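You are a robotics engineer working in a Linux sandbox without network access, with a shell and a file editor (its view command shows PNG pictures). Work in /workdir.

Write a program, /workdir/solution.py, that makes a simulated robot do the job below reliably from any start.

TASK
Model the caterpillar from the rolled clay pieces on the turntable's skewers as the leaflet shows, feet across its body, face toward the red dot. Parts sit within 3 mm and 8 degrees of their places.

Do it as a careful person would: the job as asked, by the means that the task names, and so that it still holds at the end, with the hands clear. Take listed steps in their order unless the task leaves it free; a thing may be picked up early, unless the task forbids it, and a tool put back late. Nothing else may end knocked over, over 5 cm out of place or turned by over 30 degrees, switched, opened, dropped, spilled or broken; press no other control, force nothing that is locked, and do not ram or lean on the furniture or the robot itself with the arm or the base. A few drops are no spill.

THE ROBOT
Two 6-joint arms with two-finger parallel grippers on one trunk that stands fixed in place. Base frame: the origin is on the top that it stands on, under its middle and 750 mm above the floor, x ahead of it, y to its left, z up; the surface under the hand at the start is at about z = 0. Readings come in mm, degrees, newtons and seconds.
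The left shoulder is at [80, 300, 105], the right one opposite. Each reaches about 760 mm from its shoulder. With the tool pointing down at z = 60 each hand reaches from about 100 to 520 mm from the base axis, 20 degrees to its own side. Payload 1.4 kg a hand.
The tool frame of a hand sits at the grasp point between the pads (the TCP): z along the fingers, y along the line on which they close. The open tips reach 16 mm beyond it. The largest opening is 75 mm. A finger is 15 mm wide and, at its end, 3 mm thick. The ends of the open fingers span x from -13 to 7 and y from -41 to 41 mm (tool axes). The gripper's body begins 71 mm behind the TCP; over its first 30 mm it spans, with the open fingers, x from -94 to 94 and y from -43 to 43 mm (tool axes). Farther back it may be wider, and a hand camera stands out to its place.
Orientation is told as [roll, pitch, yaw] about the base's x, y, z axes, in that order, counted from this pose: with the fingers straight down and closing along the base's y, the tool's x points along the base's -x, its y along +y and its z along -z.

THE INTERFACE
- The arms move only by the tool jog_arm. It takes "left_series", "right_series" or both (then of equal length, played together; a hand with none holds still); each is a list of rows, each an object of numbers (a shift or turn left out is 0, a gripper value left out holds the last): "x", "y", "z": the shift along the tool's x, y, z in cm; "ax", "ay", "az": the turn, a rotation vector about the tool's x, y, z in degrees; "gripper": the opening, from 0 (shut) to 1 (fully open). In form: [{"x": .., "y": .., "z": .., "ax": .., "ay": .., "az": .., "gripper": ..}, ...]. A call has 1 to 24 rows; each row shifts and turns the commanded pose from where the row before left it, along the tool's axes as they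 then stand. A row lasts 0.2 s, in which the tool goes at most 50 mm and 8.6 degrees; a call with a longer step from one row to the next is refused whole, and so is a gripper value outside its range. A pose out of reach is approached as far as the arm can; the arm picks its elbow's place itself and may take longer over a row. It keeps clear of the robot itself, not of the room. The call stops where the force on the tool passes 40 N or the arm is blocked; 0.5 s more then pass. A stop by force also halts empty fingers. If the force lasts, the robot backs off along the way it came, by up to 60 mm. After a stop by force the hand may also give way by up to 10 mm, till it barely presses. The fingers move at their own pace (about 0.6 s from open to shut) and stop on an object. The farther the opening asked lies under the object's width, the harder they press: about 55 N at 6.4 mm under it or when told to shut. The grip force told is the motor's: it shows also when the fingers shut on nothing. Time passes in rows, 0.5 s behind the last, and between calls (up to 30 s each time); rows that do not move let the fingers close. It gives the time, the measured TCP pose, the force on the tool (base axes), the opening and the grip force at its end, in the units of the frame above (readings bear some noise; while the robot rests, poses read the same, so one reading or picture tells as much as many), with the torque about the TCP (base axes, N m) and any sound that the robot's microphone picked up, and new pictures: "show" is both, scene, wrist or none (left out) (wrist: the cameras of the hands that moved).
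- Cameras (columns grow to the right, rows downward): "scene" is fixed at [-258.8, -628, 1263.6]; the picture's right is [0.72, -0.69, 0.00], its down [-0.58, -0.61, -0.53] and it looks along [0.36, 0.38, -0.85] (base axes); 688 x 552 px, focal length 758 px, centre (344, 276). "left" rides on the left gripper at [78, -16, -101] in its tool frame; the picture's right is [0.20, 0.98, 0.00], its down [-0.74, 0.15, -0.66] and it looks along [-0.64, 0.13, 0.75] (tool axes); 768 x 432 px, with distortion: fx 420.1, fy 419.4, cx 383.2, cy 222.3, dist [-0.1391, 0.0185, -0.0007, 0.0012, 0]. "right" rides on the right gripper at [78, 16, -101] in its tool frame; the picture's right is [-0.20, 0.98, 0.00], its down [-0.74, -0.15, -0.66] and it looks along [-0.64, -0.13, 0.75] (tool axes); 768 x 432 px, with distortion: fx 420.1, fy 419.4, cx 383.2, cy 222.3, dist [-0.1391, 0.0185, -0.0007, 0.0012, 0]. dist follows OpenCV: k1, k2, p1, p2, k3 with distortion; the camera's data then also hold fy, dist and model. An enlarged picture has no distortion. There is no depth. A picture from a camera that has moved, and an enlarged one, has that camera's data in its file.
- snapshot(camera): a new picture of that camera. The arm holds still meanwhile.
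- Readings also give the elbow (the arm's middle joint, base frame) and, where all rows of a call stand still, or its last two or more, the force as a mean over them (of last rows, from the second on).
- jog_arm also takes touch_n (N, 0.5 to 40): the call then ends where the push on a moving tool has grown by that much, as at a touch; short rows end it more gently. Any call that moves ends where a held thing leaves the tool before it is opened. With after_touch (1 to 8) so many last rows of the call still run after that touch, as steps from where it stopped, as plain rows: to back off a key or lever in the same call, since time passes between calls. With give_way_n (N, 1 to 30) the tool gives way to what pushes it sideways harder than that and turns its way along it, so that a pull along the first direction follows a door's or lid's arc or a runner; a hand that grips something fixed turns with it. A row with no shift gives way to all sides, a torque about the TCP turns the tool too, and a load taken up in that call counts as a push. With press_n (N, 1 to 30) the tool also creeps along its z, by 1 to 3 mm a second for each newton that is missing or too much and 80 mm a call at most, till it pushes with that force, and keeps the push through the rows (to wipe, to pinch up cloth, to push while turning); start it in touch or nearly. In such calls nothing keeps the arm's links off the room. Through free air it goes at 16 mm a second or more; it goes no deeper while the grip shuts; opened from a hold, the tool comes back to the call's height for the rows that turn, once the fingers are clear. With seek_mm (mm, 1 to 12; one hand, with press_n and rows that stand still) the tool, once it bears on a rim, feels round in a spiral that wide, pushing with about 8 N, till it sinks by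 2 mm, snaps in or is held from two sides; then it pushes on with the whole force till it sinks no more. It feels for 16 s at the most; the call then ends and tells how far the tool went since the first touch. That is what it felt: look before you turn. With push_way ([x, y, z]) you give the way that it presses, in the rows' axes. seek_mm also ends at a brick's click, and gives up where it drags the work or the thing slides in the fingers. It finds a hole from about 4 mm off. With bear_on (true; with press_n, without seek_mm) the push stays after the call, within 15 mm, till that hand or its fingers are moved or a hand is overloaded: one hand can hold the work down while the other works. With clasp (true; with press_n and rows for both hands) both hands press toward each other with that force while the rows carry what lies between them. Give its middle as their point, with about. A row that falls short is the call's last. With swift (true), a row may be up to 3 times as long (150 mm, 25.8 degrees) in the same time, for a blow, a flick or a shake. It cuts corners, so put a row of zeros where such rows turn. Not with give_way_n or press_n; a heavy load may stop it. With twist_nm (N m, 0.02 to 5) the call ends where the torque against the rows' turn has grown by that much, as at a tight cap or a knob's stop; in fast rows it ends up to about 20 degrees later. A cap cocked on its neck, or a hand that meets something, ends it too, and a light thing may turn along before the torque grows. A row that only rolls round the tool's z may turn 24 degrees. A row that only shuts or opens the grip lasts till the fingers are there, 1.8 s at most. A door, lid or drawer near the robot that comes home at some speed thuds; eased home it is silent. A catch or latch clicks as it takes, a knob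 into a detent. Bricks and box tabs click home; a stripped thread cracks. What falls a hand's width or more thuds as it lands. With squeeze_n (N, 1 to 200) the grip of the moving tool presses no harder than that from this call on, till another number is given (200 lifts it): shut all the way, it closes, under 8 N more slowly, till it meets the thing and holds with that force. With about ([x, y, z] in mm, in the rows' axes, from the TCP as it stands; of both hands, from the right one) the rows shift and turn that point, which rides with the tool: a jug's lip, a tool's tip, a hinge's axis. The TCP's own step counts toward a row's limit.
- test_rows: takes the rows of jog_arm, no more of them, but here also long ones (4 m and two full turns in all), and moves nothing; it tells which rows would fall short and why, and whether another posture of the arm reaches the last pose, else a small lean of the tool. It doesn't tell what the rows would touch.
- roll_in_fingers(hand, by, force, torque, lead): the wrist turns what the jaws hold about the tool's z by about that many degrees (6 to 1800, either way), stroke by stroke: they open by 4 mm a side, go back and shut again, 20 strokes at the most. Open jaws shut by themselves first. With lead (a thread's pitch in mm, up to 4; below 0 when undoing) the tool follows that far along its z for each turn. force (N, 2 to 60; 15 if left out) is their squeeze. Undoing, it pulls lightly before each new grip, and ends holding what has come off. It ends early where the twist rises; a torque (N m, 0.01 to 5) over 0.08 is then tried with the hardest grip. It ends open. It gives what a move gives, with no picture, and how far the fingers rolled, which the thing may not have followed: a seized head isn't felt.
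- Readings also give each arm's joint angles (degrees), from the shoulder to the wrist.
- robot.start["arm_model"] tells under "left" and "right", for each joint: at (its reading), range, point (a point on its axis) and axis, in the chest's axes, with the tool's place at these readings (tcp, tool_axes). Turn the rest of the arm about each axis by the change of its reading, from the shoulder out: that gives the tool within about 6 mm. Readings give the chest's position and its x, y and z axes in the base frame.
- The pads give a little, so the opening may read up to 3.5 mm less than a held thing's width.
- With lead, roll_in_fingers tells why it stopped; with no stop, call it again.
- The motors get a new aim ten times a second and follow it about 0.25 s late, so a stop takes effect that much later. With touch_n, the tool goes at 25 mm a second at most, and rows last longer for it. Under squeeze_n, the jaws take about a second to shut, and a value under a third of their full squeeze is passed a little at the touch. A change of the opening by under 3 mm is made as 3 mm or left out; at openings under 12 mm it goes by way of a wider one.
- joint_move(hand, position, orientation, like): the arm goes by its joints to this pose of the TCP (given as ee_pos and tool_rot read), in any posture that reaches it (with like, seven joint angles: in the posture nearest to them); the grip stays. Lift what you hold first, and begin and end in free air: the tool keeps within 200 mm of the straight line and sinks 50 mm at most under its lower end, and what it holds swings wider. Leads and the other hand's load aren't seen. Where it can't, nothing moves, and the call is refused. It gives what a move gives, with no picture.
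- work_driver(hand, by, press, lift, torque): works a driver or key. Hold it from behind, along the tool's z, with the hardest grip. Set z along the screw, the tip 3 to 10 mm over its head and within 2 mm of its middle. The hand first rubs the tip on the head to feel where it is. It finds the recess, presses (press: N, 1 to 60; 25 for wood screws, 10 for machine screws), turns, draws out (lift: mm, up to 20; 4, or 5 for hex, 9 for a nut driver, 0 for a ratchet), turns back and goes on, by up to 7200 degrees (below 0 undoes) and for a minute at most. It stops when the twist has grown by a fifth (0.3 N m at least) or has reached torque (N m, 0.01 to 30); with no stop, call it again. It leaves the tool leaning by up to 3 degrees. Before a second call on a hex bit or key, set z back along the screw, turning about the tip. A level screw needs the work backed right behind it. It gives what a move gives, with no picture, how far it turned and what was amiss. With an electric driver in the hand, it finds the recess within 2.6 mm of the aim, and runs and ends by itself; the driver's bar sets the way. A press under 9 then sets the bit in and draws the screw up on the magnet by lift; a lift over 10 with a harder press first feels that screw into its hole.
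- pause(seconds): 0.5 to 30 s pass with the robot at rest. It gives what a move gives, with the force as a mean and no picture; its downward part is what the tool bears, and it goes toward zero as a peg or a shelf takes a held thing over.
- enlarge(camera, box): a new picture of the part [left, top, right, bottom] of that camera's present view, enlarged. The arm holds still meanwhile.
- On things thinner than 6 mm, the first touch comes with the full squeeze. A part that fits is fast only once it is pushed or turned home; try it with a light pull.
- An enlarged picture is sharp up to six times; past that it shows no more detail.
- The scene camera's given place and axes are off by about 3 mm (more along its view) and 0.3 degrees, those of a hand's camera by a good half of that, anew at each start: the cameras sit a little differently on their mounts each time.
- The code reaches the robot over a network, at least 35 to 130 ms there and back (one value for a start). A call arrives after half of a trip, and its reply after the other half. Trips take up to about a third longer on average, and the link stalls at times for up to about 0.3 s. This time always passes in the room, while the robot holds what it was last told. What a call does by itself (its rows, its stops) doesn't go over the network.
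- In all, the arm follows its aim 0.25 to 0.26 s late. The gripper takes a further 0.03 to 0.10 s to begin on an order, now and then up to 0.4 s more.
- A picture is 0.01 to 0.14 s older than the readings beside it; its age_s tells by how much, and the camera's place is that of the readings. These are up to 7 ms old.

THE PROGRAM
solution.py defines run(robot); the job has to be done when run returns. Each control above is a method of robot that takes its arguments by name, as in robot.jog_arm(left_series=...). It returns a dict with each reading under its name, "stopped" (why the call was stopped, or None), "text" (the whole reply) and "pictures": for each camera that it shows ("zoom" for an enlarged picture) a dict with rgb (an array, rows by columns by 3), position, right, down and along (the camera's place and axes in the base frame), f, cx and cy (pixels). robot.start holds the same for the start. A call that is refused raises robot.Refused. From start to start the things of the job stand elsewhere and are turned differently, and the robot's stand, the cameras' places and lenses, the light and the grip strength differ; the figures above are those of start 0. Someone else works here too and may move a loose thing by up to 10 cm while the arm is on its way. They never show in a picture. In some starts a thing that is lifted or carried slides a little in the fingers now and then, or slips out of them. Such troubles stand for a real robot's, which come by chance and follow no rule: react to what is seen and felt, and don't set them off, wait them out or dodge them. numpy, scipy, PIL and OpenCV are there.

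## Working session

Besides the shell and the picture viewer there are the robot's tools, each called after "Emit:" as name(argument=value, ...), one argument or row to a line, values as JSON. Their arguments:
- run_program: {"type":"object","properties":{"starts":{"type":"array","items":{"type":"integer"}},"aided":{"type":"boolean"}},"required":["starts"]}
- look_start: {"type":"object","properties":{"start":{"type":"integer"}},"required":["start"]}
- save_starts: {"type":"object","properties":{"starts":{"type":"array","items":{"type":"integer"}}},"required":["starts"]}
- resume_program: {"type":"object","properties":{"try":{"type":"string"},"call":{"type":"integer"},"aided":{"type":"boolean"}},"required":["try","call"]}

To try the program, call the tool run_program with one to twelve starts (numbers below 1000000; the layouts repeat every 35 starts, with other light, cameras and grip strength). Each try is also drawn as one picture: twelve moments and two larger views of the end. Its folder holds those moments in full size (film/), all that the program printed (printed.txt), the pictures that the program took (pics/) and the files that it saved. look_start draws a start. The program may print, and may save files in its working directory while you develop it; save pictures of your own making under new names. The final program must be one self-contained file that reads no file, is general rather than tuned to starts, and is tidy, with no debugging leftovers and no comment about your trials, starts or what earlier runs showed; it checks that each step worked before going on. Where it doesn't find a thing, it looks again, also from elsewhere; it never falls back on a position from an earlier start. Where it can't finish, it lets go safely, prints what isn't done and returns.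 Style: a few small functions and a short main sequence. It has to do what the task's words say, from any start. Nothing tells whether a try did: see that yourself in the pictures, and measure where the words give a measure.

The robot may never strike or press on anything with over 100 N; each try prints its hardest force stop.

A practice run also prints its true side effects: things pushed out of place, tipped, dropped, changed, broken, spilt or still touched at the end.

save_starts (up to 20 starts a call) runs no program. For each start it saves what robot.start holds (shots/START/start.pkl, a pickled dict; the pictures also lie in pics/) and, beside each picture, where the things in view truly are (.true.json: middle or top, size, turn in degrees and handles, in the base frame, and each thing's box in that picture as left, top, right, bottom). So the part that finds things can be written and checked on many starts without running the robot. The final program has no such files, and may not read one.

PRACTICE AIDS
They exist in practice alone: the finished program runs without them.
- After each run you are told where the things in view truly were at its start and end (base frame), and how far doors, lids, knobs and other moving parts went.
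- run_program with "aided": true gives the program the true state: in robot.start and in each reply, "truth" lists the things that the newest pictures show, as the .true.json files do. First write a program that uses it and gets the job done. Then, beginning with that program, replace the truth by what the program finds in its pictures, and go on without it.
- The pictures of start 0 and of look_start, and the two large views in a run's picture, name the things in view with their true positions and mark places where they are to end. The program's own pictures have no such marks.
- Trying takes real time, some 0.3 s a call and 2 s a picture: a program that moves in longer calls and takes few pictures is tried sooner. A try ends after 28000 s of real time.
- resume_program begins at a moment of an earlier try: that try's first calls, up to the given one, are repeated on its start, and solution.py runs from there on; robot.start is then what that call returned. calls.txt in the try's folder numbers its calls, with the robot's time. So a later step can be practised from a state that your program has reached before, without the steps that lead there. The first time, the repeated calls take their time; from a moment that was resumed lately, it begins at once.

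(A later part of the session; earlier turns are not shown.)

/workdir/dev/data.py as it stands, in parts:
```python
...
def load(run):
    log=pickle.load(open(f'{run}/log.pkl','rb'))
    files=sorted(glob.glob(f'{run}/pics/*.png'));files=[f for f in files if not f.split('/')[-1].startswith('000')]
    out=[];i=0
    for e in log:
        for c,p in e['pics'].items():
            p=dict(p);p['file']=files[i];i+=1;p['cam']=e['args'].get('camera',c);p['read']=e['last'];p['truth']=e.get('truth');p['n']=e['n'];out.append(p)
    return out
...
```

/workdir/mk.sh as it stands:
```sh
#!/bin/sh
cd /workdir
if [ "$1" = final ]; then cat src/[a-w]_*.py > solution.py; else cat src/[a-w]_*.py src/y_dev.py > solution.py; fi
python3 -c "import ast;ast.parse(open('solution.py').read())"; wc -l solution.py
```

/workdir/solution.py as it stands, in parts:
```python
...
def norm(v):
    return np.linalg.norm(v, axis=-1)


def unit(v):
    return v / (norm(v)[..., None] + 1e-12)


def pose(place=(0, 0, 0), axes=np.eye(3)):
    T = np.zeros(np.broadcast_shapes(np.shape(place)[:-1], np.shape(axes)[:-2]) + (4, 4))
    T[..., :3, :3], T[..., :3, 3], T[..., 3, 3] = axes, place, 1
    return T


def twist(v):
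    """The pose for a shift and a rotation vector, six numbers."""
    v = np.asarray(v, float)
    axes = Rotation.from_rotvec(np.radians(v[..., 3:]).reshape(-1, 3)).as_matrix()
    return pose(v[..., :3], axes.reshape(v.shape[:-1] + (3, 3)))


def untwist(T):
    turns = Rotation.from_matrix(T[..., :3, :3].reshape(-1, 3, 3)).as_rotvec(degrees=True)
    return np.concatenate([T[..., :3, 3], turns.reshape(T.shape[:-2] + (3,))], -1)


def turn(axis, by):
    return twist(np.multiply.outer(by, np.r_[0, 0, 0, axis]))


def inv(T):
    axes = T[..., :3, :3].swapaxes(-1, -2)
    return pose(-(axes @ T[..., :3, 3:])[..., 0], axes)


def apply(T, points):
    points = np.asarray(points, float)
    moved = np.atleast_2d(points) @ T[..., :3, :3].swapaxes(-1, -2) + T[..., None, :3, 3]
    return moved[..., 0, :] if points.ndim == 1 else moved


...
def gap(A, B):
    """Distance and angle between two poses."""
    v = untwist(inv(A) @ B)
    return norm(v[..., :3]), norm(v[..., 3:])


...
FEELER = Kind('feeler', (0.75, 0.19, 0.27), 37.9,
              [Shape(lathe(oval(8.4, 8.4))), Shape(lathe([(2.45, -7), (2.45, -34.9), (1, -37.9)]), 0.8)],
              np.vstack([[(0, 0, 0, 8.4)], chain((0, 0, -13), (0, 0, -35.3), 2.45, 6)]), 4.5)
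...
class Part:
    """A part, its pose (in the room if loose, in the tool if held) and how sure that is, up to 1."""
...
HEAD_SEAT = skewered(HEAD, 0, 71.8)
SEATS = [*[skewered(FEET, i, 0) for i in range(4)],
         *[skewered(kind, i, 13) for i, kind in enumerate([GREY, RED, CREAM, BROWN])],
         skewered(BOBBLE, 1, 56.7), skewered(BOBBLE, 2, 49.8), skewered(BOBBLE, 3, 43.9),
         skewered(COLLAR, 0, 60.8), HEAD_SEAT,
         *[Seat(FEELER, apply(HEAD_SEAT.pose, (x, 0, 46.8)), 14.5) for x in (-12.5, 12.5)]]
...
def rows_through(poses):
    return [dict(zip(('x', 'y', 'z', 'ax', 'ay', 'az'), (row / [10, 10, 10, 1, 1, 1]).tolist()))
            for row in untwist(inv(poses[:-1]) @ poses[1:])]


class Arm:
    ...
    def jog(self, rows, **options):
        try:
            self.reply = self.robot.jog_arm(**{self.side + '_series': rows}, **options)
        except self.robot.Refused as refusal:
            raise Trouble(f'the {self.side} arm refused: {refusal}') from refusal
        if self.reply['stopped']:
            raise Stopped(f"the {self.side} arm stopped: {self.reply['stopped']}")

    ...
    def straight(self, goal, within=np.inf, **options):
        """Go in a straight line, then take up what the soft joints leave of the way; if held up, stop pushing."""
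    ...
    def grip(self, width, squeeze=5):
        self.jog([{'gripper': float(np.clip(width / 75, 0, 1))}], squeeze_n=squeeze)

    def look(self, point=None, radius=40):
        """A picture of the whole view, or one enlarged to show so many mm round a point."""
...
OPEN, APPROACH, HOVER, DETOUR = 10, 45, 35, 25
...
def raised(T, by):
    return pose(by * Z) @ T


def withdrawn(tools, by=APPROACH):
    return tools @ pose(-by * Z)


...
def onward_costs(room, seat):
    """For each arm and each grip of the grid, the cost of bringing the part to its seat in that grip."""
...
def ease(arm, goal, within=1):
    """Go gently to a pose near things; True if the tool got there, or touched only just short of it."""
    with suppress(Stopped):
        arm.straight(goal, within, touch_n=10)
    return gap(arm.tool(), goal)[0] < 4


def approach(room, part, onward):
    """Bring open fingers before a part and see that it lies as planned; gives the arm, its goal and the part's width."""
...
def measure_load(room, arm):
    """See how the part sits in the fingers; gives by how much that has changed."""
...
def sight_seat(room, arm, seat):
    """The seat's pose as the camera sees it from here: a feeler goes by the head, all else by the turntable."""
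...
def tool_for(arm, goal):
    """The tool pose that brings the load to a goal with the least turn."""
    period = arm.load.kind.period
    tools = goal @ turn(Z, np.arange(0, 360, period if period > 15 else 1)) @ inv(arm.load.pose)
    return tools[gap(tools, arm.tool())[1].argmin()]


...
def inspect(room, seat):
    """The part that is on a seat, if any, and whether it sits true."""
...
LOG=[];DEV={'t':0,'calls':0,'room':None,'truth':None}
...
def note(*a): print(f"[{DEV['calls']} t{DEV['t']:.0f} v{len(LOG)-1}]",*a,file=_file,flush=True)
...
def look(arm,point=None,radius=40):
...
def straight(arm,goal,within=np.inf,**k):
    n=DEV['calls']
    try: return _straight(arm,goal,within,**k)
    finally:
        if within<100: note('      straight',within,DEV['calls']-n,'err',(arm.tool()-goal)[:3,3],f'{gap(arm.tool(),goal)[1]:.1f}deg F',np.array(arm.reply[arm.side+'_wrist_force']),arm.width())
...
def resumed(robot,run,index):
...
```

```bash
cd /workdir; cat src/i_task.py
```

```text
# ---------------------------------------------------------------- the steps

def is_sure(kind, fit):
    tilt_error = np.sqrt(np.diag(np.linalg.inv(fit.certainty)))[3:5].max()
    return kind is FEELER or fit.marks > (kind is HEAD) and tilt_error < 5


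def examine(room, part):
    """Look closely at a sighted part, from more sides till it is sure which way it lies. None if it is not there."""
    kind, found = part.kind, []
    for bearing, slant in zip(DICE.uniform(0, 360) + np.array([0, 90, 210, 330]), (8, 55, 55, 55)):
        place = part.pose[:3, 3]
        arm = room.view(place, (200, 250, 320), apply(turn(Z, bearing) @ turn(Y, slant), Z))
        notice(room, arm.look())
        nearby = {norm(p.pose[:3, 3] - place): p for p in room.loose if p.kind is kind}
        part = nearby[min(nearby)] if min(nearby, default=np.inf) < 25 else part
        fit = recognise(arm.look(part.pose[:3, 3], kind.radius + 10), kind, pose(part.pose[:3, 3]), [4, 8, 100, 100])
        threaded = norm(apply(room.turntable, SKEWERS)[:, :2] - fit.pose[:2, 3]).min() < 5
        if fit.quality > 0.55 and not threaded:
            found.append(Part(kind, settled(room, kind, fit.pose), 1 if is_sure(kind, fit) else 0.9))
        if found[-1].examined() if found else fit.quality < 0.4:
            break
    if kind is BOBBLE and len(found) > 2 and all(angle(p.pose[:3, 2], Z) < 15 for p in found):
        found = [Part(kind, pose(found[0].pose[:3, 3]))]  # its flat shows from no side, so it stands on it
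    found = sorted(found, key=lambda p: (-p.score, p.pose[2, 2]))[:1]
    room.loose = best_parts(room, found + [other for other in room.loose if other is not part])
    return found[0] if found else None


def find(room, kind):
    """Examine the likeliest sighting of a kind; failing that, survey anew and then search the hidden places."""
    for attempt in range(60):
        sightings = [part for part in room.loose if part.kind is kind]
        part = sightings and examine(room, max(sightings, key=lambda part: part.score + DICE.uniform(0, 0.1)))
        if part:
            return part
        if attempt == 0:
            survey(room)
        elif len(room.unseen):
            search(room)
        else:
            break
    raise Trouble(f'no {kind.name} is to be seen')


def look_again(room, arm, part, spread):
    """The pose of a part that should be near where it was; None if it is not."""
    picture = arm.look(part.pose[:3, 3], part.kind.radius + 10)
    for other in room.built_parts(part):
        picture = picture.behind(other.kind.solids, other.pose)
    fit = recognise(picture, part.kind, part.pose, spread)
    return fit.pose if fit.quality > 0.5 else None


def ease(arm, goal, within=1):
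    """Go gently to a pose near things; True if the tool got there, or touched only just short of it."""
    with suppress(Stopped):
        arm.straight(goal, within, touch_n=10)
    return gap(arm.tool(), goal)[0] < 4


def approach(room, part, onward):
    """Bring open fingers before a part and see that it lies as planned; gives the arm, its goal and the part's width."""
    kind = part.kind
    for _ in range(3):
        arm, tool, width = best_grasp(room, part, onward)
        arm.grip(width + OPEN)
        room.travel(arm, backward(arm.base(), withdrawn(tool)))
        planned, seen = part.pose, look_again(room, arm, part, [3, 2, 25, 25] if kind is FEELER else [3, 2, 8, 8])
        if seen is None:
            break
        part.pose = seen if kind is not FEELER else settled(room, kind, seen)
        if gap(seen, planned)[0] < 6 and (kind.difference(part.pose, planned) < 8 or not part.examined()):
            return arm, pose(seen[:3, 3] - planned[:3, 3]) @ tool, width
    raise Trouble(f'the {kind.name} does not lie as it did')


def grasp(room, part, onward):
    arm, tool, width = approach(room, part, onward)
    arm.straight(withdrawn(tool, 20), 2)
    if ease(arm, tool):
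        arm.grip(0)
        if abs(arm.width() + 1.5 - width) < 4:
            arm.load = Part(part.kind, inv(arm.tool()) @ part.pose)
            arm.load.pose[1, 3] = 0
            return arm
    release(arm, width)
    raise Trouble(f'the fingers missed the {part.kind.name}')


def release(arm, width):
    arm.load = None
    arm.grip(width + OPEN)
    arm.straight(withdrawn(arm.tool()))


def measure_load(room, arm):
    """See how the part sits in the fingers; gives by how much that has changed."""
    kind, before = arm.load.kind, arm.load.pose
    seen = look_again(room, arm, Part(kind, arm.tool() @ before), [3, 3, 12, 12]) if arm.holds() else None
    if seen is None:
        raise Trouble(f'the {kind.name} has slipped')
    arm.load.pose = inv(arm.tool()) @ seen
    return gap(arm.load.pose, before)[0], kind.difference(arm.load.pose, before)


def set_down(room, arm, onward):
    tool = best_rest(room, arm, onward)
    room.travel(arm, backward(arm.base(), raised(tool, APPROACH)))
    ease(arm, tool)
    room.loose.append(Part(arm.load.kind, pose((arm.tool() @ arm.load.pose)[:3, 3]), 0.9))
    release(arm, arm.width())


def take_up(room, part, onward):
    arm = grasp(room, part, onward)
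    room.loose = [other for other in room.loose if other is not part]
    arm.straight(raised(arm.tool(), APPROACH))
    measure_load(room, arm)
    return arm


def make_room(room, part):
    """Move a close neighbour away from a part that cannot be taken."""
    near = [other for other in room.loose if other is not part and gap(other.pose, part.pose)[0] < 100]
    if not near:
        raise Trouble(f'the {part.kind.name} is out of reach')
    other = examine(room, min(near, key=lambda other: gap(other.pose, part.pose)[0] + DICE.uniform(0, 30)))
    if other:
        with suppress(Crowded):
            set_down(room, take_up(room, other, any_grip(room.arms)), any_grip(room.arms))


def fetch(room, seat):
    """Take up a part in a grip that can seat it, setting it down and taking it anew till it is so."""
    for _ in range(8):
        part, onward = find(room, seat.kind), onward_costs(room, seat)
        try:
            arm = take_up(room, part, with_detour(onward))
        except Crowded:
            make_room(room, part)
            continue
        if part.examined() and best_seating(room, arm, seat):
            return arm
        set_down(room, arm, onward)
    raise Trouble(f'no grip serves to seat the {seat.kind.name}')


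def sight_turntable(room, arm):
    """Where the turntable stands as this camera sees it from here."""
    fit = Fit([arm.look()], room.model(), room.turntable, [2.5, 0.6], (10, 6, 4, 3))
    if fit.quality < 0.55:
        raise Trouble('the turntable is not where it was')
    return fit.pose


def sight_seat(room, arm, seat):
    """The seat's pose as the camera sees it from here: a feeler goes by the head, all else by the turntable."""
    turntable = sight_turntable(room, arm)
    if seat.kind is not FEELER:
        return turntable @ seat.pose
    head = turntable @ HEAD_SEAT.pose
    picture = arm.look(head[:3, 3], 36)
    if arm.load:
        picture = picture.behind(FEELER.solids, arm.tool() @ arm.load.pose)
    fit = recognise(picture, HEAD, head, [1.5, 1.5, 2, 5])
    if fit.quality < 0.5:
        raise Trouble('the head cannot be made out')
    return pose((fit.pose @ inv(HEAD_SEAT.pose) @ seat.pose)[:3, 3], turntable[:3, :3])


def tool_for(arm, goal):
    """The tool pose that brings the load to a goal with the least turn."""
    period = arm.load.kind.period
    tools = goal @ turn(Z, np.arange(0, 360, period if period > 15 else 1)) @ inv(arm.load.pose)
    return tools[gap(tools, arm.tool())[1].argmin()]


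def thread_on(room, arm, seat):
    """Line the load up over its seat, see that it threads on, lower it and let go."""
    seating = best_seating(room, arm, seat)
    if not seating:
        raise Trouble(f'the {seat.kind.name} cannot be seated in this grip')
    tool, height = seating
    room.travel(arm, backward(arm.base(), raised(tool, seat.depth + HOVER)))
    for _ in range(1 if seat.kind is BOBBLE else 4):  # a bobble may turn in the fingers unseen
        measure_load(room, arm)
        goal = sight_seat(room, arm, seat)
        arm.straight(raised(tool_for(arm, goal), seat.depth + 8), 1.5)
        measure_load(room, arm)
        tool, entered = tool_for(arm, goal), max(seat.depth - 8, height)
        arm.straight(raised(tool, seat.depth + 3), 0.7)
        if ease(arm, raised(tool, entered), 1.5) and np.less(measure_load(room, arm), (3, 10)).all():
            for above in np.linspace(entered, height, 2 + int(seat.depth / 20))[1:]:
                ease(arm, raised(tool, above), 0.9 if seat.kind is FEELER else 2)
            room.built.append(seat)
            return release(arm, arm.width())
        arm.straight(raised(tool, seat.depth + HOVER))
    raise Trouble(f'the {seat.kind.name} does not thread on')


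def stands_upright(room, eye, knob, goal):
    """A feeler is loose in its hole. It may lean a little more inward, where the higher rim holds it."""
    knob = eye + (knob - eye) * (goal - eye)[2] / (knob - eye)[2]
    return norm((knob - goal - 0.8 * unit((apply(room.turntable, SKEWERS[0]) - goal) * [1, 1, 0]))) < 2.9


def inspect(room, seat):
    """The part that is on a seat, if any, and whether it sits true."""
    kind = seat.kind
    steepness, spread = (3, [2.5, 1.5, 6, 6]) if kind is FEELER else (1.2, [1, 4, 4, 30])
    arm = room.view((room.turntable @ seat.pose)[:3, 3], (200, 250, 320), steepness * Z - room.turntable[:3, 1])
    goal = sight_seat(room, arm, seat)
    seen = look_again(room, arm, Part(kind, goal), spread)
    if seen is None or norm((seen - goal)[:2, 3]) > 8 or angle(seen[:3, 2], Z) > 25:
        return None, False
    if kind is FEELER:
        true = stands_upright(room, arm.eye()[:3, 3], seen[:3, 3], goal[:3, 3])
    else:
        true = kind.period == 15 or kind.difference(seen, goal) < 5
    return Part(kind, seen), true and (seen - goal)[2, 3] < 2.5


def straighten(room, seat, part):
    """Take hold of a part on its seat, and turn or press it home."""
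    arm = grasp(room, part, any_grip(room.arms))
    try:
        measure_load(room, arm)
        goal = room.turntable @ seat.pose
        goal[:2, 3] = (arm.tool() @ arm.load.pose)[:2, 3]
        ease(arm, raised(tool_for(arm, goal), 0.5), 0.8)
    finally:
        release(arm, arm.width())


def replant(room, seat, part):
    """Draw a leaning feeler out and stand it in again."""
    room.built.remove(seat)
    part = Part(FEELER, pose(part.pose[:3, 3]), 0.9)
    thread_on(room, take_up(room, part, onward_costs(room, seat)), seat)


def doubt(room, seat, within=65):
    """Have a seat inspected next, and then those so near it whose parts can turn or lean."""
    near = [other for other in room.built if other.kind in (FEET, HEAD, FEELER) and gap(other.pose, seat.pose)[0] < within]
    room.doubted = list(dict.fromkeys([seat] + near + room.doubted))


def put_on(room, seat):
    thread_on(room, fetch(room, seat), seat)
    doubt(room, seat)


def verify(room, seat):
    """Note whether a seat's part is on it, and set it right if need be. A part once seen on a skewer stays there."""
    covered = seat.kind is FEET and SEATS[SEATS.index(seat) + 4] in room.built
    part, true = (None, False) if covered else inspect(room, seat)
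    room.doubted.remove(seat)
    if part:
        room.faults[seat] = 0 if true else room.faults.get(seat, 0) + 1
    stays = part or seat in room.faults and seat.kind is not FEELER
    room.built = [other for other in room.built if other is not seat] + [seat] * bool(stays)
    if part and 0 < room.faults[seat] < 7:
        doubt(room, seat)
        (replant if seat.kind is FEELER else straighten)(room, seat, part)


def back_off(arm):
    """Rise straight up, as far as the arm can, to above the skewers."""
    for height in (240, 200, 160, 120, 80):
        with suppress(Trouble):
            return arm.straight(raised(arm.tool(), max(height - arm.tool()[2, 3], 10)))


def recover(room):
    """Get clear, find out what has moved, and empty the hand."""
    back_off(room.busy)
    for arm in room.arms:
        if arm.load:
            arm.grip(0)
            arm.load = arm.load if arm.holds() else None
    survey(room)
    for arm in room.arms:
        if arm.load:
            set_down(room, arm, any_grip([arm]))


def prepare(room):
    """Calibrate both arms on the turntable and survey the table; begin anew if things move meanwhile."""
    for _ in range(5):
        try:
            room.turntable = None
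            for arm in room.arms:
                room.travel(arm, overlook(arm))
            for arm in room.arms:
                calibrate(room, arm)
            if not room.arms[0].learn(find_turntable(room, room.arms[0]), room.turntable):
                raise Trouble('the turntable was moved')
            survey(room)
            return True
        except Trouble as trouble:
            print(f'{trouble}; looking again')
    return False


def build(room):
    """Put on the parts in their order and inspect them; after any trouble, look round and go on."""
    troubles, upset = [], False
    for _ in range(300):
        todo = room.doubted + [seat for seat in SEATS if seat not in room.built]
        if not todo or troubles.count(len(room.built)) > 9:
            return
        try:
            if upset:
                recover(room)
            upset = False
            (verify if room.doubted else put_on)(room, todo[0])
        except Trouble as trouble:
            print(f'{trouble}; looking again')
            doubt(room, todo[0], np.inf)
            troubles.append(len(room.built))
            upset = True


def withdraw(room):
    """Set down what a hand still holds, and get the arms out of the way."""
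    for _ in range(3):
        with suppress(Trouble):
            if any(arm.load for arm in room.arms):
                recover(room)
            return room.travel(room.busy, overlook(room.busy))


def report(room):
    missing = [seat.kind.name for seat in SEATS if seat not in room.built]
    askew = [seat.kind.name for seat in room.built if room.faults.get(seat, 1)]
    print(f'Not done. Missing: {missing}. Not seen to sit true: {askew}.' if missing or askew else 'The caterpillar is done.')


def run(robot):
    room = Room(robot)
    if prepare(room):
        build(room)
    withdraw(room)
    report(room)
```

Emit:
resume_program(
  try="020_start7",
  call=924,
  aided=true,
)

```text
start 7: the program ran to its end; ended at 1330 s after 50 calls; force stops 0; side effects: cp feeler0 is still touched; picture: runs/021_start7/film.png
truly, at the start (base frame, mm): modelling turntable middle [376.0, -56.0, 74.0], turned -90.0 degrees; pair of clay feet middle [319.0, 293.0, 17.0], turned -43.0 degrees; grey clay ball middle [237.0, 245.0, 34.0], turned -65.0 degrees; pair of clay feet middle [421.0, 298.0, 17.0], turned 122.0 degrees; red clay ball middle [294.0, 161.0, 32.0], turned 175.0 degrees; yellow clay bobble middle [182.0, -217.0, 9.0], turned 141.0 degrees; pair of clay feet middle [199.0, 135.0, 17.0], turned -7.0 degrees; cream clay ball middle [553.0, 257.0, 19.0], turned 76.0 degrees; yellow clay bobble middle [377.0, -354.0, 19.0], turned 121.0 degrees; pair of clay feet middle [255.0, 335.0, 17.0], turned 31.0 degrees; brown clay ball middle [463.0, 172.0, 25.0], turned 176.0 degrees; yellow clay bobble middle [300.0, -476.0, 9.0], turned 90.0 degrees; blue clay collar middle [299.0, -398.0, 16.0], turned -1.0 degrees; green clay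 head middle [435.0, -310.0, 35.0], turned -73.0 degrees; red clay feeler middle [254.0, -270.0, 16.0], turned -142.0 degrees; red clay feeler middle [186.0, -169.0, 6.0], turned -9.0 degrees
truly, at the end (base frame, mm): modelling turntable middle [376.0, -56.0, 74.0], turned -90.0 degrees; pair of clay feet middle [378.0, -92.0, 53.0], turned -90.0 degrees; grey clay ball middle [372.0, 2.0, 83.0], turned -108.0 degrees; pair of clay feet middle [371.0, 2.0, 53.0], turned 94.0 degrees; red clay ball middle [382.0, -48.0, 81.0], turned 125.0 degrees; yellow clay bobble middle [378.0, -93.0, 105.0], turned 140.0 degrees; pair of clay feet middle [368.0, -131.0, 53.0], turned -90.0 degrees; cream clay ball middle [378.0, -93.0, 78.0], turned 21.0 degrees; yellow clay bobble middle [367.0, -131.0, 99.0], turned 158.0 degrees; pair of clay feet middle [382.0, -47.0, 53.0], turned 91.0 degrees; brown clay ball middle [367.0, -131.0, 74.0], turned -147.0 degrees; yellow clay bobble middle [382.0, -48.0, 112.0], turned 151.0 degrees; blue clay collar middle [371.0, 2.0, 112.0], turned 4.0 degrees; green clay head middle [372.0, 2.0, 143.0], turned -91.0 degrees; red clay feeler middle [370.0, 14.0, 216.0], turned -108.0 degrees; red clay feeler middle [370.0, -9.0, 174.0], turned -94.0 degrees
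Traceback (most recent call last):
  File "solution.py", line 1683, in run
    r=f(room,seats[k],part,*opt)
  File "solution.py", line 1665, in again
    tool,height=best_seating(room,arm,seat)
    ^^^^^^^^^^^
TypeError: cannot unpack non-iterable NoneType object
```

```bash
cd /workdir; cat runs/021_start7/dev.txt | cut -c1-220; ls runs/021_start7
```

```text
[2 t1278 v0] sight_turntable [-0.7  0.5  0.8 -0.3 -0.   0.1]
[3 t1278 v1]    sight_seat head q0.70 m2 at [363.5   2.5 141.1] tilt 0 moved [ 0.6 -0.3 -1.5] 1.2 true [372.0, 2.0, 143.0] 0 -91.0
[4 t1278 v2]    inspect feeler q0.98 m0 at [361.7  16.7 188. ] tilt 1 moved [-1.9  1.5  0.2] 0.4 true [371.0, 16.0, 174.0] 3 -111.0
[4 t1278 v2] inspect feeler True [-1.5 -1.8  0.2 -0.2 -0.3 -0.1]
[5 t1285 v2] best_grasp feeler 5.7 left pitch 69 slant -8 17.0
[8 t1292 v3]    approach feeler q1.00 m0 at [359.4  15.6 189.1] tilt 5 moved [-2.3 -1.2  1.1] 4.6 true [371.0, 16.0, 174.0] 3 -111.0
[9 t1292 v4] sight_turntable [ 0.9 -3.7  0.2 -0.7  0.1 -0.2]
[10 t1292 v5]    sight_seat head q0.67 m1 at [359.8   0.8 141.3] tilt 0 moved [-0.2 -0.2 -0.8] 0.7 true [372.0, 2.0, 143.0] 0 -91.0
[14 t1296 v5]       straight 2 4 err [ 0.2 -0.4  0.9] 0.1deg F [ 0.2 -0.9 -0.3] 27.7
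[17 t1299 v5]       straight 0.8 3 err [ 0.3 -0.5 -0.2] 0.5deg F [ 0.9  0.2 -0.7] 27.7
[19 t1301 v6]    measure_load feeler q1.00 m0 at [359.7  15.6 189. ] tilt 5 moved [ 0.   0.1 -0.1] 5.3 true [372.0, 16.0, 174.0] 5 -110.0
[25 t1306 v6]       straight 0.5 6 err [ 0.1 -0.1  1. ] 0.6deg F [ 1.1  0.1 -0.7] 15.7
[27 t1306 v7] cage width 15.7 18.8
[31 t1313 v8] sight_turntable [ 0.3  1.  -0.5 -0.2  0.1  0.1]
[32 t1313 v9]    sight_seat head q0.64 m2 at [363.5   1.9 140.4] tilt 0 moved [ 0.2  0.1 -1. ] 0.8 true [372.0, 2.0, 143.0] 0 -91.0
[33 t1313 v10]    inspect feeler q1.00 m0 at [359.8  12.8 187.5] tilt 0 moved [-3.5 -1.5  0.3] 0.2 true [371.0, 14.0, 174.0] 7 -109.0
[33 t1313 v10] inspect feeler False [ 1.4 -3.5  0.3 -0.1 -0.2  0.1]
[33 t1313 v10] RESULT restand [1.5, True, 1] k0 [3, 1] ([5, 3], [4, 7]) [7, 7] [ 1.4 -3.5]
[35 t1315 v11] sight_turntable [ 0.5  0.4 -0.4 -0.3  0.1  0. ]
[36 t1315 v12]    sight_seat head q0.64 m2 at [363.3   1.9 140.4] tilt 0 moved [ 0.3  0.4 -1.1] 1.0 true [372.0, 2.0, 143.0] 0 -91.0
[37 t1315 v13]    inspect feeler q1.00 m0 at [359.7  13.  187.6] tilt 1 moved [-3.4 -1.3  0.4] 0.3 true [371.0, 14.0, 174.0] 7 -109.0
[37 t1315 v13] inspect feeler False [ 1.2 -3.5  0.4 -0.2  0.2  0.2]
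[37 t1315 v13] best_grasp feeler 2.1 left pitch 69 slant -8 17.0
[40 t1320 v14]    approach feeler q1.00 m0 at [359.   13.5 188.3] tilt 7 moved [-0.7  0.5  0.7] 6.6 true [371.0, 14.0, 174.0] 7 -109.0
[42 t1323 v14]       straight 2 2 err [-0.9 -0.   1.3] 0.6deg F [0.5 0.4 0.2] 25.8
[44 t1325 v14]       straight 1 2 err [0.1 0.1 0.3] 0.3deg F [ 0.  -0.6 -0.1] 25.8
[47 t1328 v15]    measure_load feeler q1.00 m0 at [358.   12.8 229.5] tilt 5 moved [-0.5 -1.1  1.7] 1.6 true [370.0, 14.0, 215.0] 5 -108.0
[48 t1330 v15] best_seating none
[48 t1330 v15] Traceback (most recent call last):
  File "solution.py", line 1683, in run
    r=f(room,seats[k],part,*opt)
  File "solution.py", line 1665, in again
    tool,height=best_seating(room,arm,seat)
    ^^^^^^^^^^^
TypeError: cannot unpack non-iterable NoneType object

calls.txt
dev.txt
film
film.png
log.pkl
pics
printed.txt
solution.py
v000_sight_turntable.jpg
v001_sight_seat.jpg
v002_inspect.jpg
v003_approach.jpg
v004_sight_turntable.jpg
v005_sight_seat.jpg
v006_measure_load.jpg
v007_restand.jpg
v008_sight_turntable.jpg
v009_sight_seat.jpg
v010_inspect.jpg
v011_sight_turntable.jpg
v012_sight_seat.jpg
v013_inspect.jpg
v014_approach.jpg
v015_measure_load.jpg
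```

```bash
cd /workdir; ls start0 start0/pics shots/7 shots/7/pics; python3 - <<'E'
import json
d=json.load(open('shots/7/pics/000_scene.true.json'))
print(type(d))
L=d if isinstance(d,list) else d.get('things',d)
for t in L:
    if 'feeler' in t['name'] or 'turntable' in t['name'] or 'head' in t['name']: print(t)
E
```

```text
shots/7:
pics
start.pkl

shots/7/pics:
000_left.json
000_left.png
000_left.true.json
000_right.json
000_right.png
000_right.true.json
000_scene.json
000_scene.png
000_scene.true.json

start0:
pics

start0/pics:
000_left.json
000_left.png
000_right.json
000_right.png
000_scene.json
000_scene.png
<class 'dict'>
{'name': 'modelling turntable', 'centre': [376.0, -56.0, 74.0], 'size': [224.0, 224.0, 128.0], 'yaw': -90.0, 'tilt': 0, 'foot_top_z': [10.0, 138.0], 'box': [289, 233, 408, 313]}
{'name': 'green clay head', 'centre': [435.0, -310.0, 35.0], 'size': [51.0, 49.0, 50.0], 'yaw': -73.0, 'tilt': 0, 'foot_top_z': [10.0, 60.0], 'box': [406, 198, 432, 223]}
{'name': 'red clay feeler', 'centre': [254.0, -270.0, 16.0], 'size': [17.0, 16.0, 46.0], 'yaw': -142.0, 'tilt': 81, 'foot_top_z': [4.0, 27.0], 'box': [467, 256, 475, 275]}
{'name': 'red clay feeler', 'centre': [186.0, -169.0, 6.0], 'size': [17.0, 16.0, 46.0], 'yaw': -9.0, 'tilt': 81, 'foot_top_z': [-9.0, 21.0], 'box': [452, 302, 474, 316]}
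```

View /workdir/start0/pics/000_scene.png

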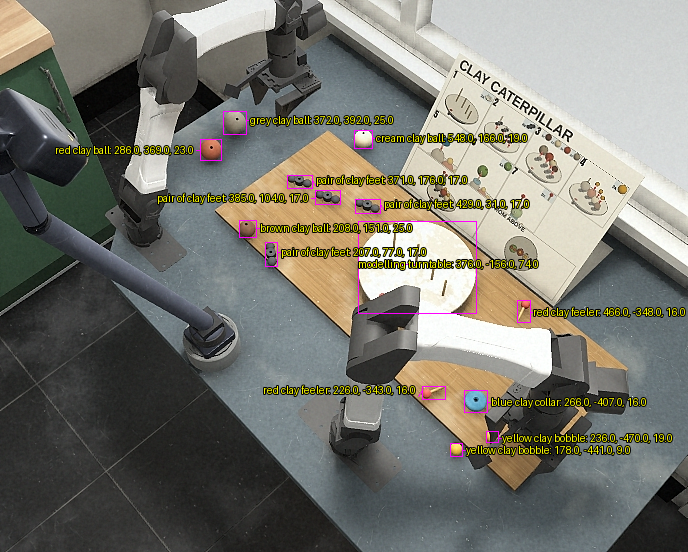

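View /workdir/runs/021_start7/film.png

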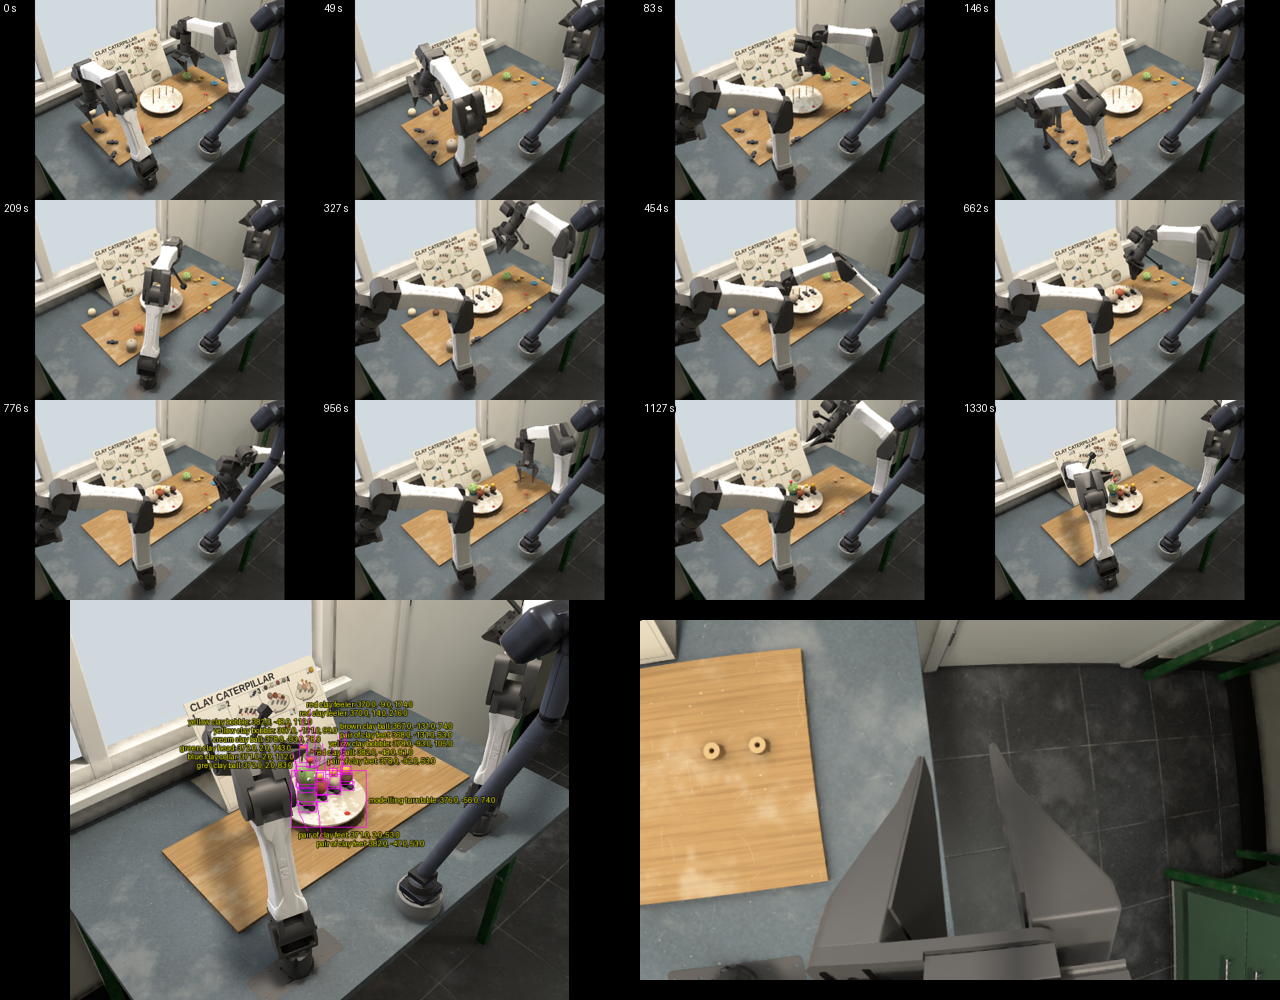

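```bash
cd /workdir; cat > /tmp/z_test22.py <<'E'

def tilts():
    F=sorted([t for t in DEV['truth'] if 'feeler' in t['name'] and 165<t['centre'][2]<250],key=lambda t:-t['centre'][1])
    return [t['tilt'] for t in F]
def creep(arm,start,goal,pace=2.5,extra=2):
    way=untwist(inv(arm.tool())@goal);n=int(np.ceil(gap(start,goal)[0]/pace));errs=[]
    for i,point in enumerate([*np.linspace(start[:3,3],goal[:3,3],n+1)[1:]]+[goal[:3,3]]*extra):
        miss=apply(inv(arm.tool()),point)
        if norm(miss)<0.5: continue
        if norm(miss)>9: note('creep held');break
        arm.jog(rows_through(twist(np.linspace(np.zeros(6),np.r_[miss,way[3:]/n*(i<n)],3))),touch_n=10)
        errs.append(arm.tool()[:3,3]-point)
    note('   creep',*[f'{e[0]:.1f},{e[1]:.1f},{e[2]:.1f}' for e in errs])
def leaned(room,seat,goal,lean):
    inward=unit((room.turntable@HEAD_SEAT.pose-room.turntable@seat.pose)[:3,3]*[1,1,0]);tip=goal[:3,3]-37.9*Z
    return pose(tip)@turn(np.cross(Z,inward),lean)@pose(-tip)@goal
def again(room,seat,part,lean,lift,squeeze):
    room.built.remove(seat);part=Part(FEELER,pose(part.pose[:3,3]),0.9)
    arm,tool,width=approach(room,part,onward_costs(room,seat))
    arm.straight(withdrawn(tool,20),2);ease(arm,tool,0.8);arm.grip(0,squeeze)
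    arm.load=Part(FEELER,inv(arm.tool())@part.pose);arm.load.pose[1,3]=0
    measure_load(room,arm);a=tilts()
    start=arm.tool();creep(arm,start,pose(18*(start@arm.load.pose)[:3,2])@start,extra=0)
    arm.straight(raised(arm.tool(),15));measure_load(room,arm);b=tilts()
    goal=leaned(room,seat,sight_seat(room,arm,seat),lean)
    arm.straight(raised(tool_for(arm,goal),seat.depth+12),1.5);measure_load(room,arm)
    tool=tool_for(arm,goal);top=pose((seat.depth+12)*goal[:3,2])@tool
    creep(arm,top,raised(tool,lift));measure_load(room,arm);c=tilts()
    room.built.append(seat);w=arm.width();arm.load=None;arm.grip(w+OPEN,squeeze);arm.look(goal[:3,3],40);d=tilts()
    arm.straight(withdrawn(arm.tool()));return a,b,c,d
def run(robot):
    name='020_start7' if robot.start['t']<1500 else '020_start37'
    room=resumed(robot,name,-1)
    V=[(0,1,5),(3,1,5),(3,1,2)]
    try:
        for i in range(24):
            seats=SEATS[13:];k=i%2
            part,_=inspect(room,seats[k]);before=tilts()
            opt=V[i%3]
            r=again(room,seats[k],part,*opt)
            note('RESULT',opt,f'k{k}',before,r)
    except Exception: note(traceback.format_exc());print(traceback.format_exc()[-600:])
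    pickle.dump(LOG,open('log.pkl','wb'))
E
./mk.sh; cat /tmp/z_test22.py >> solution.py
```

```text
1635 solution.py
```

Emit:
resume_program(
  try="020_start7",
  call=924,
  aided=true,
)

```text
start 7: the program ran to its end; ended at 1376 s after 102 calls; force stops 0; side effects: none; picture: runs/022_start7/film.png
truly, at the start (base frame, mm): modelling turntable middle [376.0, -56.0, 74.0], turned -90.0 degrees; pair of clay feet middle [319.0, 293.0, 17.0], turned -43.0 degrees; grey clay ball middle [237.0, 245.0, 34.0], turned -65.0 degrees; pair of clay feet middle [421.0, 298.0, 17.0], turned 122.0 degrees; red clay ball middle [294.0, 161.0, 32.0], turned 175.0 degrees; yellow clay bobble middle [182.0, -217.0, 9.0], turned 141.0 degrees; pair of clay feet middle [199.0, 135.0, 17.0], turned -7.0 degrees; cream clay ball middle [553.0, 257.0, 19.0], turned 76.0 degrees; yellow clay bobble middle [377.0, -354.0, 19.0], turned 121.0 degrees; pair of clay feet middle [255.0, 335.0, 17.0], turned 31.0 degrees; brown clay ball middle [463.0, 172.0, 25.0], turned 176.0 degrees; yellow clay bobble middle [300.0, -476.0, 9.0], turned 90.0 degrees; blue clay collar middle [299.0, -398.0, 16.0], turned -1.0 degrees; green clay head middle [435.0, -310.0, 35.0], turned -73.0 degrees; red clay feeler middle [254.0, -270.0, 16.0], turned -142.0 degrees; red clay feeler middle [186.0, -169.0, 6.0], turned -9.0 degrees
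truly, at the end (base frame, mm): modelling turntable middle [376.0, -56.0, 74.0], turned -90.0 degrees; pair of clay feet middle [378.0, -92.0, 53.0], turned -90.0 degrees; grey clay ball middle [372.0, 2.0, 83.0], turned -108.0 degrees; pair of clay feet middle [371.0, 2.0, 53.0], turned 94.0 degrees; red clay ball middle [382.0, -48.0, 81.0], turned 125.0 degrees; yellow clay bobble middle [378.0, -93.0, 105.0], turned 140.0 degrees; pair of clay feet middle [368.0, -131.0, 53.0], turned -90.0 degrees; cream clay ball middle [378.0, -93.0, 78.0], turned 21.0 degrees; yellow clay bobble middle [367.0, -131.0, 99.0], turned 158.0 degrees; pair of clay feet middle [382.0, -47.0, 53.0], turned 91.0 degrees; brown clay ball middle [367.0, -131.0, 74.0], turned -147.0 degrees; yellow clay bobble middle [382.0, -48.0, 112.0], turned 151.0 degrees; blue clay collar middle [371.0, 2.0, 112.0], turned 2.0 degrees; green clay head middle [372.0, 1.0, 143.0], turned -98.0 degrees; red clay feeler middle [372.0, 17.0, 174.0], turned -113.0 degrees; red clay feeler middle [372.0, -10.0, 174.0], turned -94.0 degrees
Traceback (most recent call last):
  File "solution.py", line 1675, in run
    r=again(room,seats[k],part,*opt)
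  File "solution.py", line 1665, in again
    arm.straight(withdrawn(arm.tool()));return a,b,c,d
    ~~~~~~~~~~~~^^^^^^^^^^^^^^^^^^^^^^^
  File "solution.py", line 1591, in straight
    try: return _straight(arm,goal,within,**k)
                ~~~~~~~~~^^^^^^^^^^^^^^^^^^^^^
  File "solution.py", line 590, in straight
    raise OutOfReach(f'the {self.side} arm cannot reach there')
<run_path>.OutOfReach: the right arm cannot reach there
```

```bash
cd /workdir; grep -E "RESULT|Error|Trouble" runs/022_start7/dev.txt | cut -c1-200; grep creep runs/022_start7/dev.txt | head -12 | cut -c1-260
```

```text
[49 t1323 v10] RESULT (0, 1, 5) k0 [3, 1] ([4, 1], [4, 10], [0, 11], [5, 11])
[26 t1305 v4]    creep -0.4,0.5,-2.1 -0.4,-0.2,1.4 0.5,0.1,0.7 0.4,-0.2,-0.6 -0.7,-0.2,-1.3 1.0,-0.5,1.0 -0.6,-0.5,0.3 0.2,-0.6,0.8
[45 t1320 v8]    creep -0.2,-0.5,2.6 -0.1,-0.7,1.2 0.4,0.1,1.1 0.1,-0.3,-1.4 0.2,0.3,0.4 -0.1,0.4,0.2 0.4,1.3,-0.3 -0.6,-0.2,0.3 -0.4,-0.4,0.5 -0.4,0.5,-2.2 0.4,0.0,0.3
[78 t1358 v15]    creep 0.8,1.0,-1.6 1.3,0.6,-1.3 0.3,-0.1,0.4 -0.0,0.4,0.5 0.5,-0.2,0.8 0.5,-0.4,0.1 -1.2,-1.9,-1.8 -2.2,-0.8,-0.7
[97 t1374 v19]    creep -0.5,-0.9,0.1 0.8,0.5,0.6 -0.6,1.1,0.3 0.6,1.0,-1.0 0.4,0.6,0.1 0.6,-0.7,2.2 -0.4,0.0,4.2 0.7,0.4,5.7 0.5,1.2,-5.8 0.7,0.4,-3.3 0.9,-0.3,-1.4 -0.6,0.2,-0.9 -0.4,0.1,-0.3
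```

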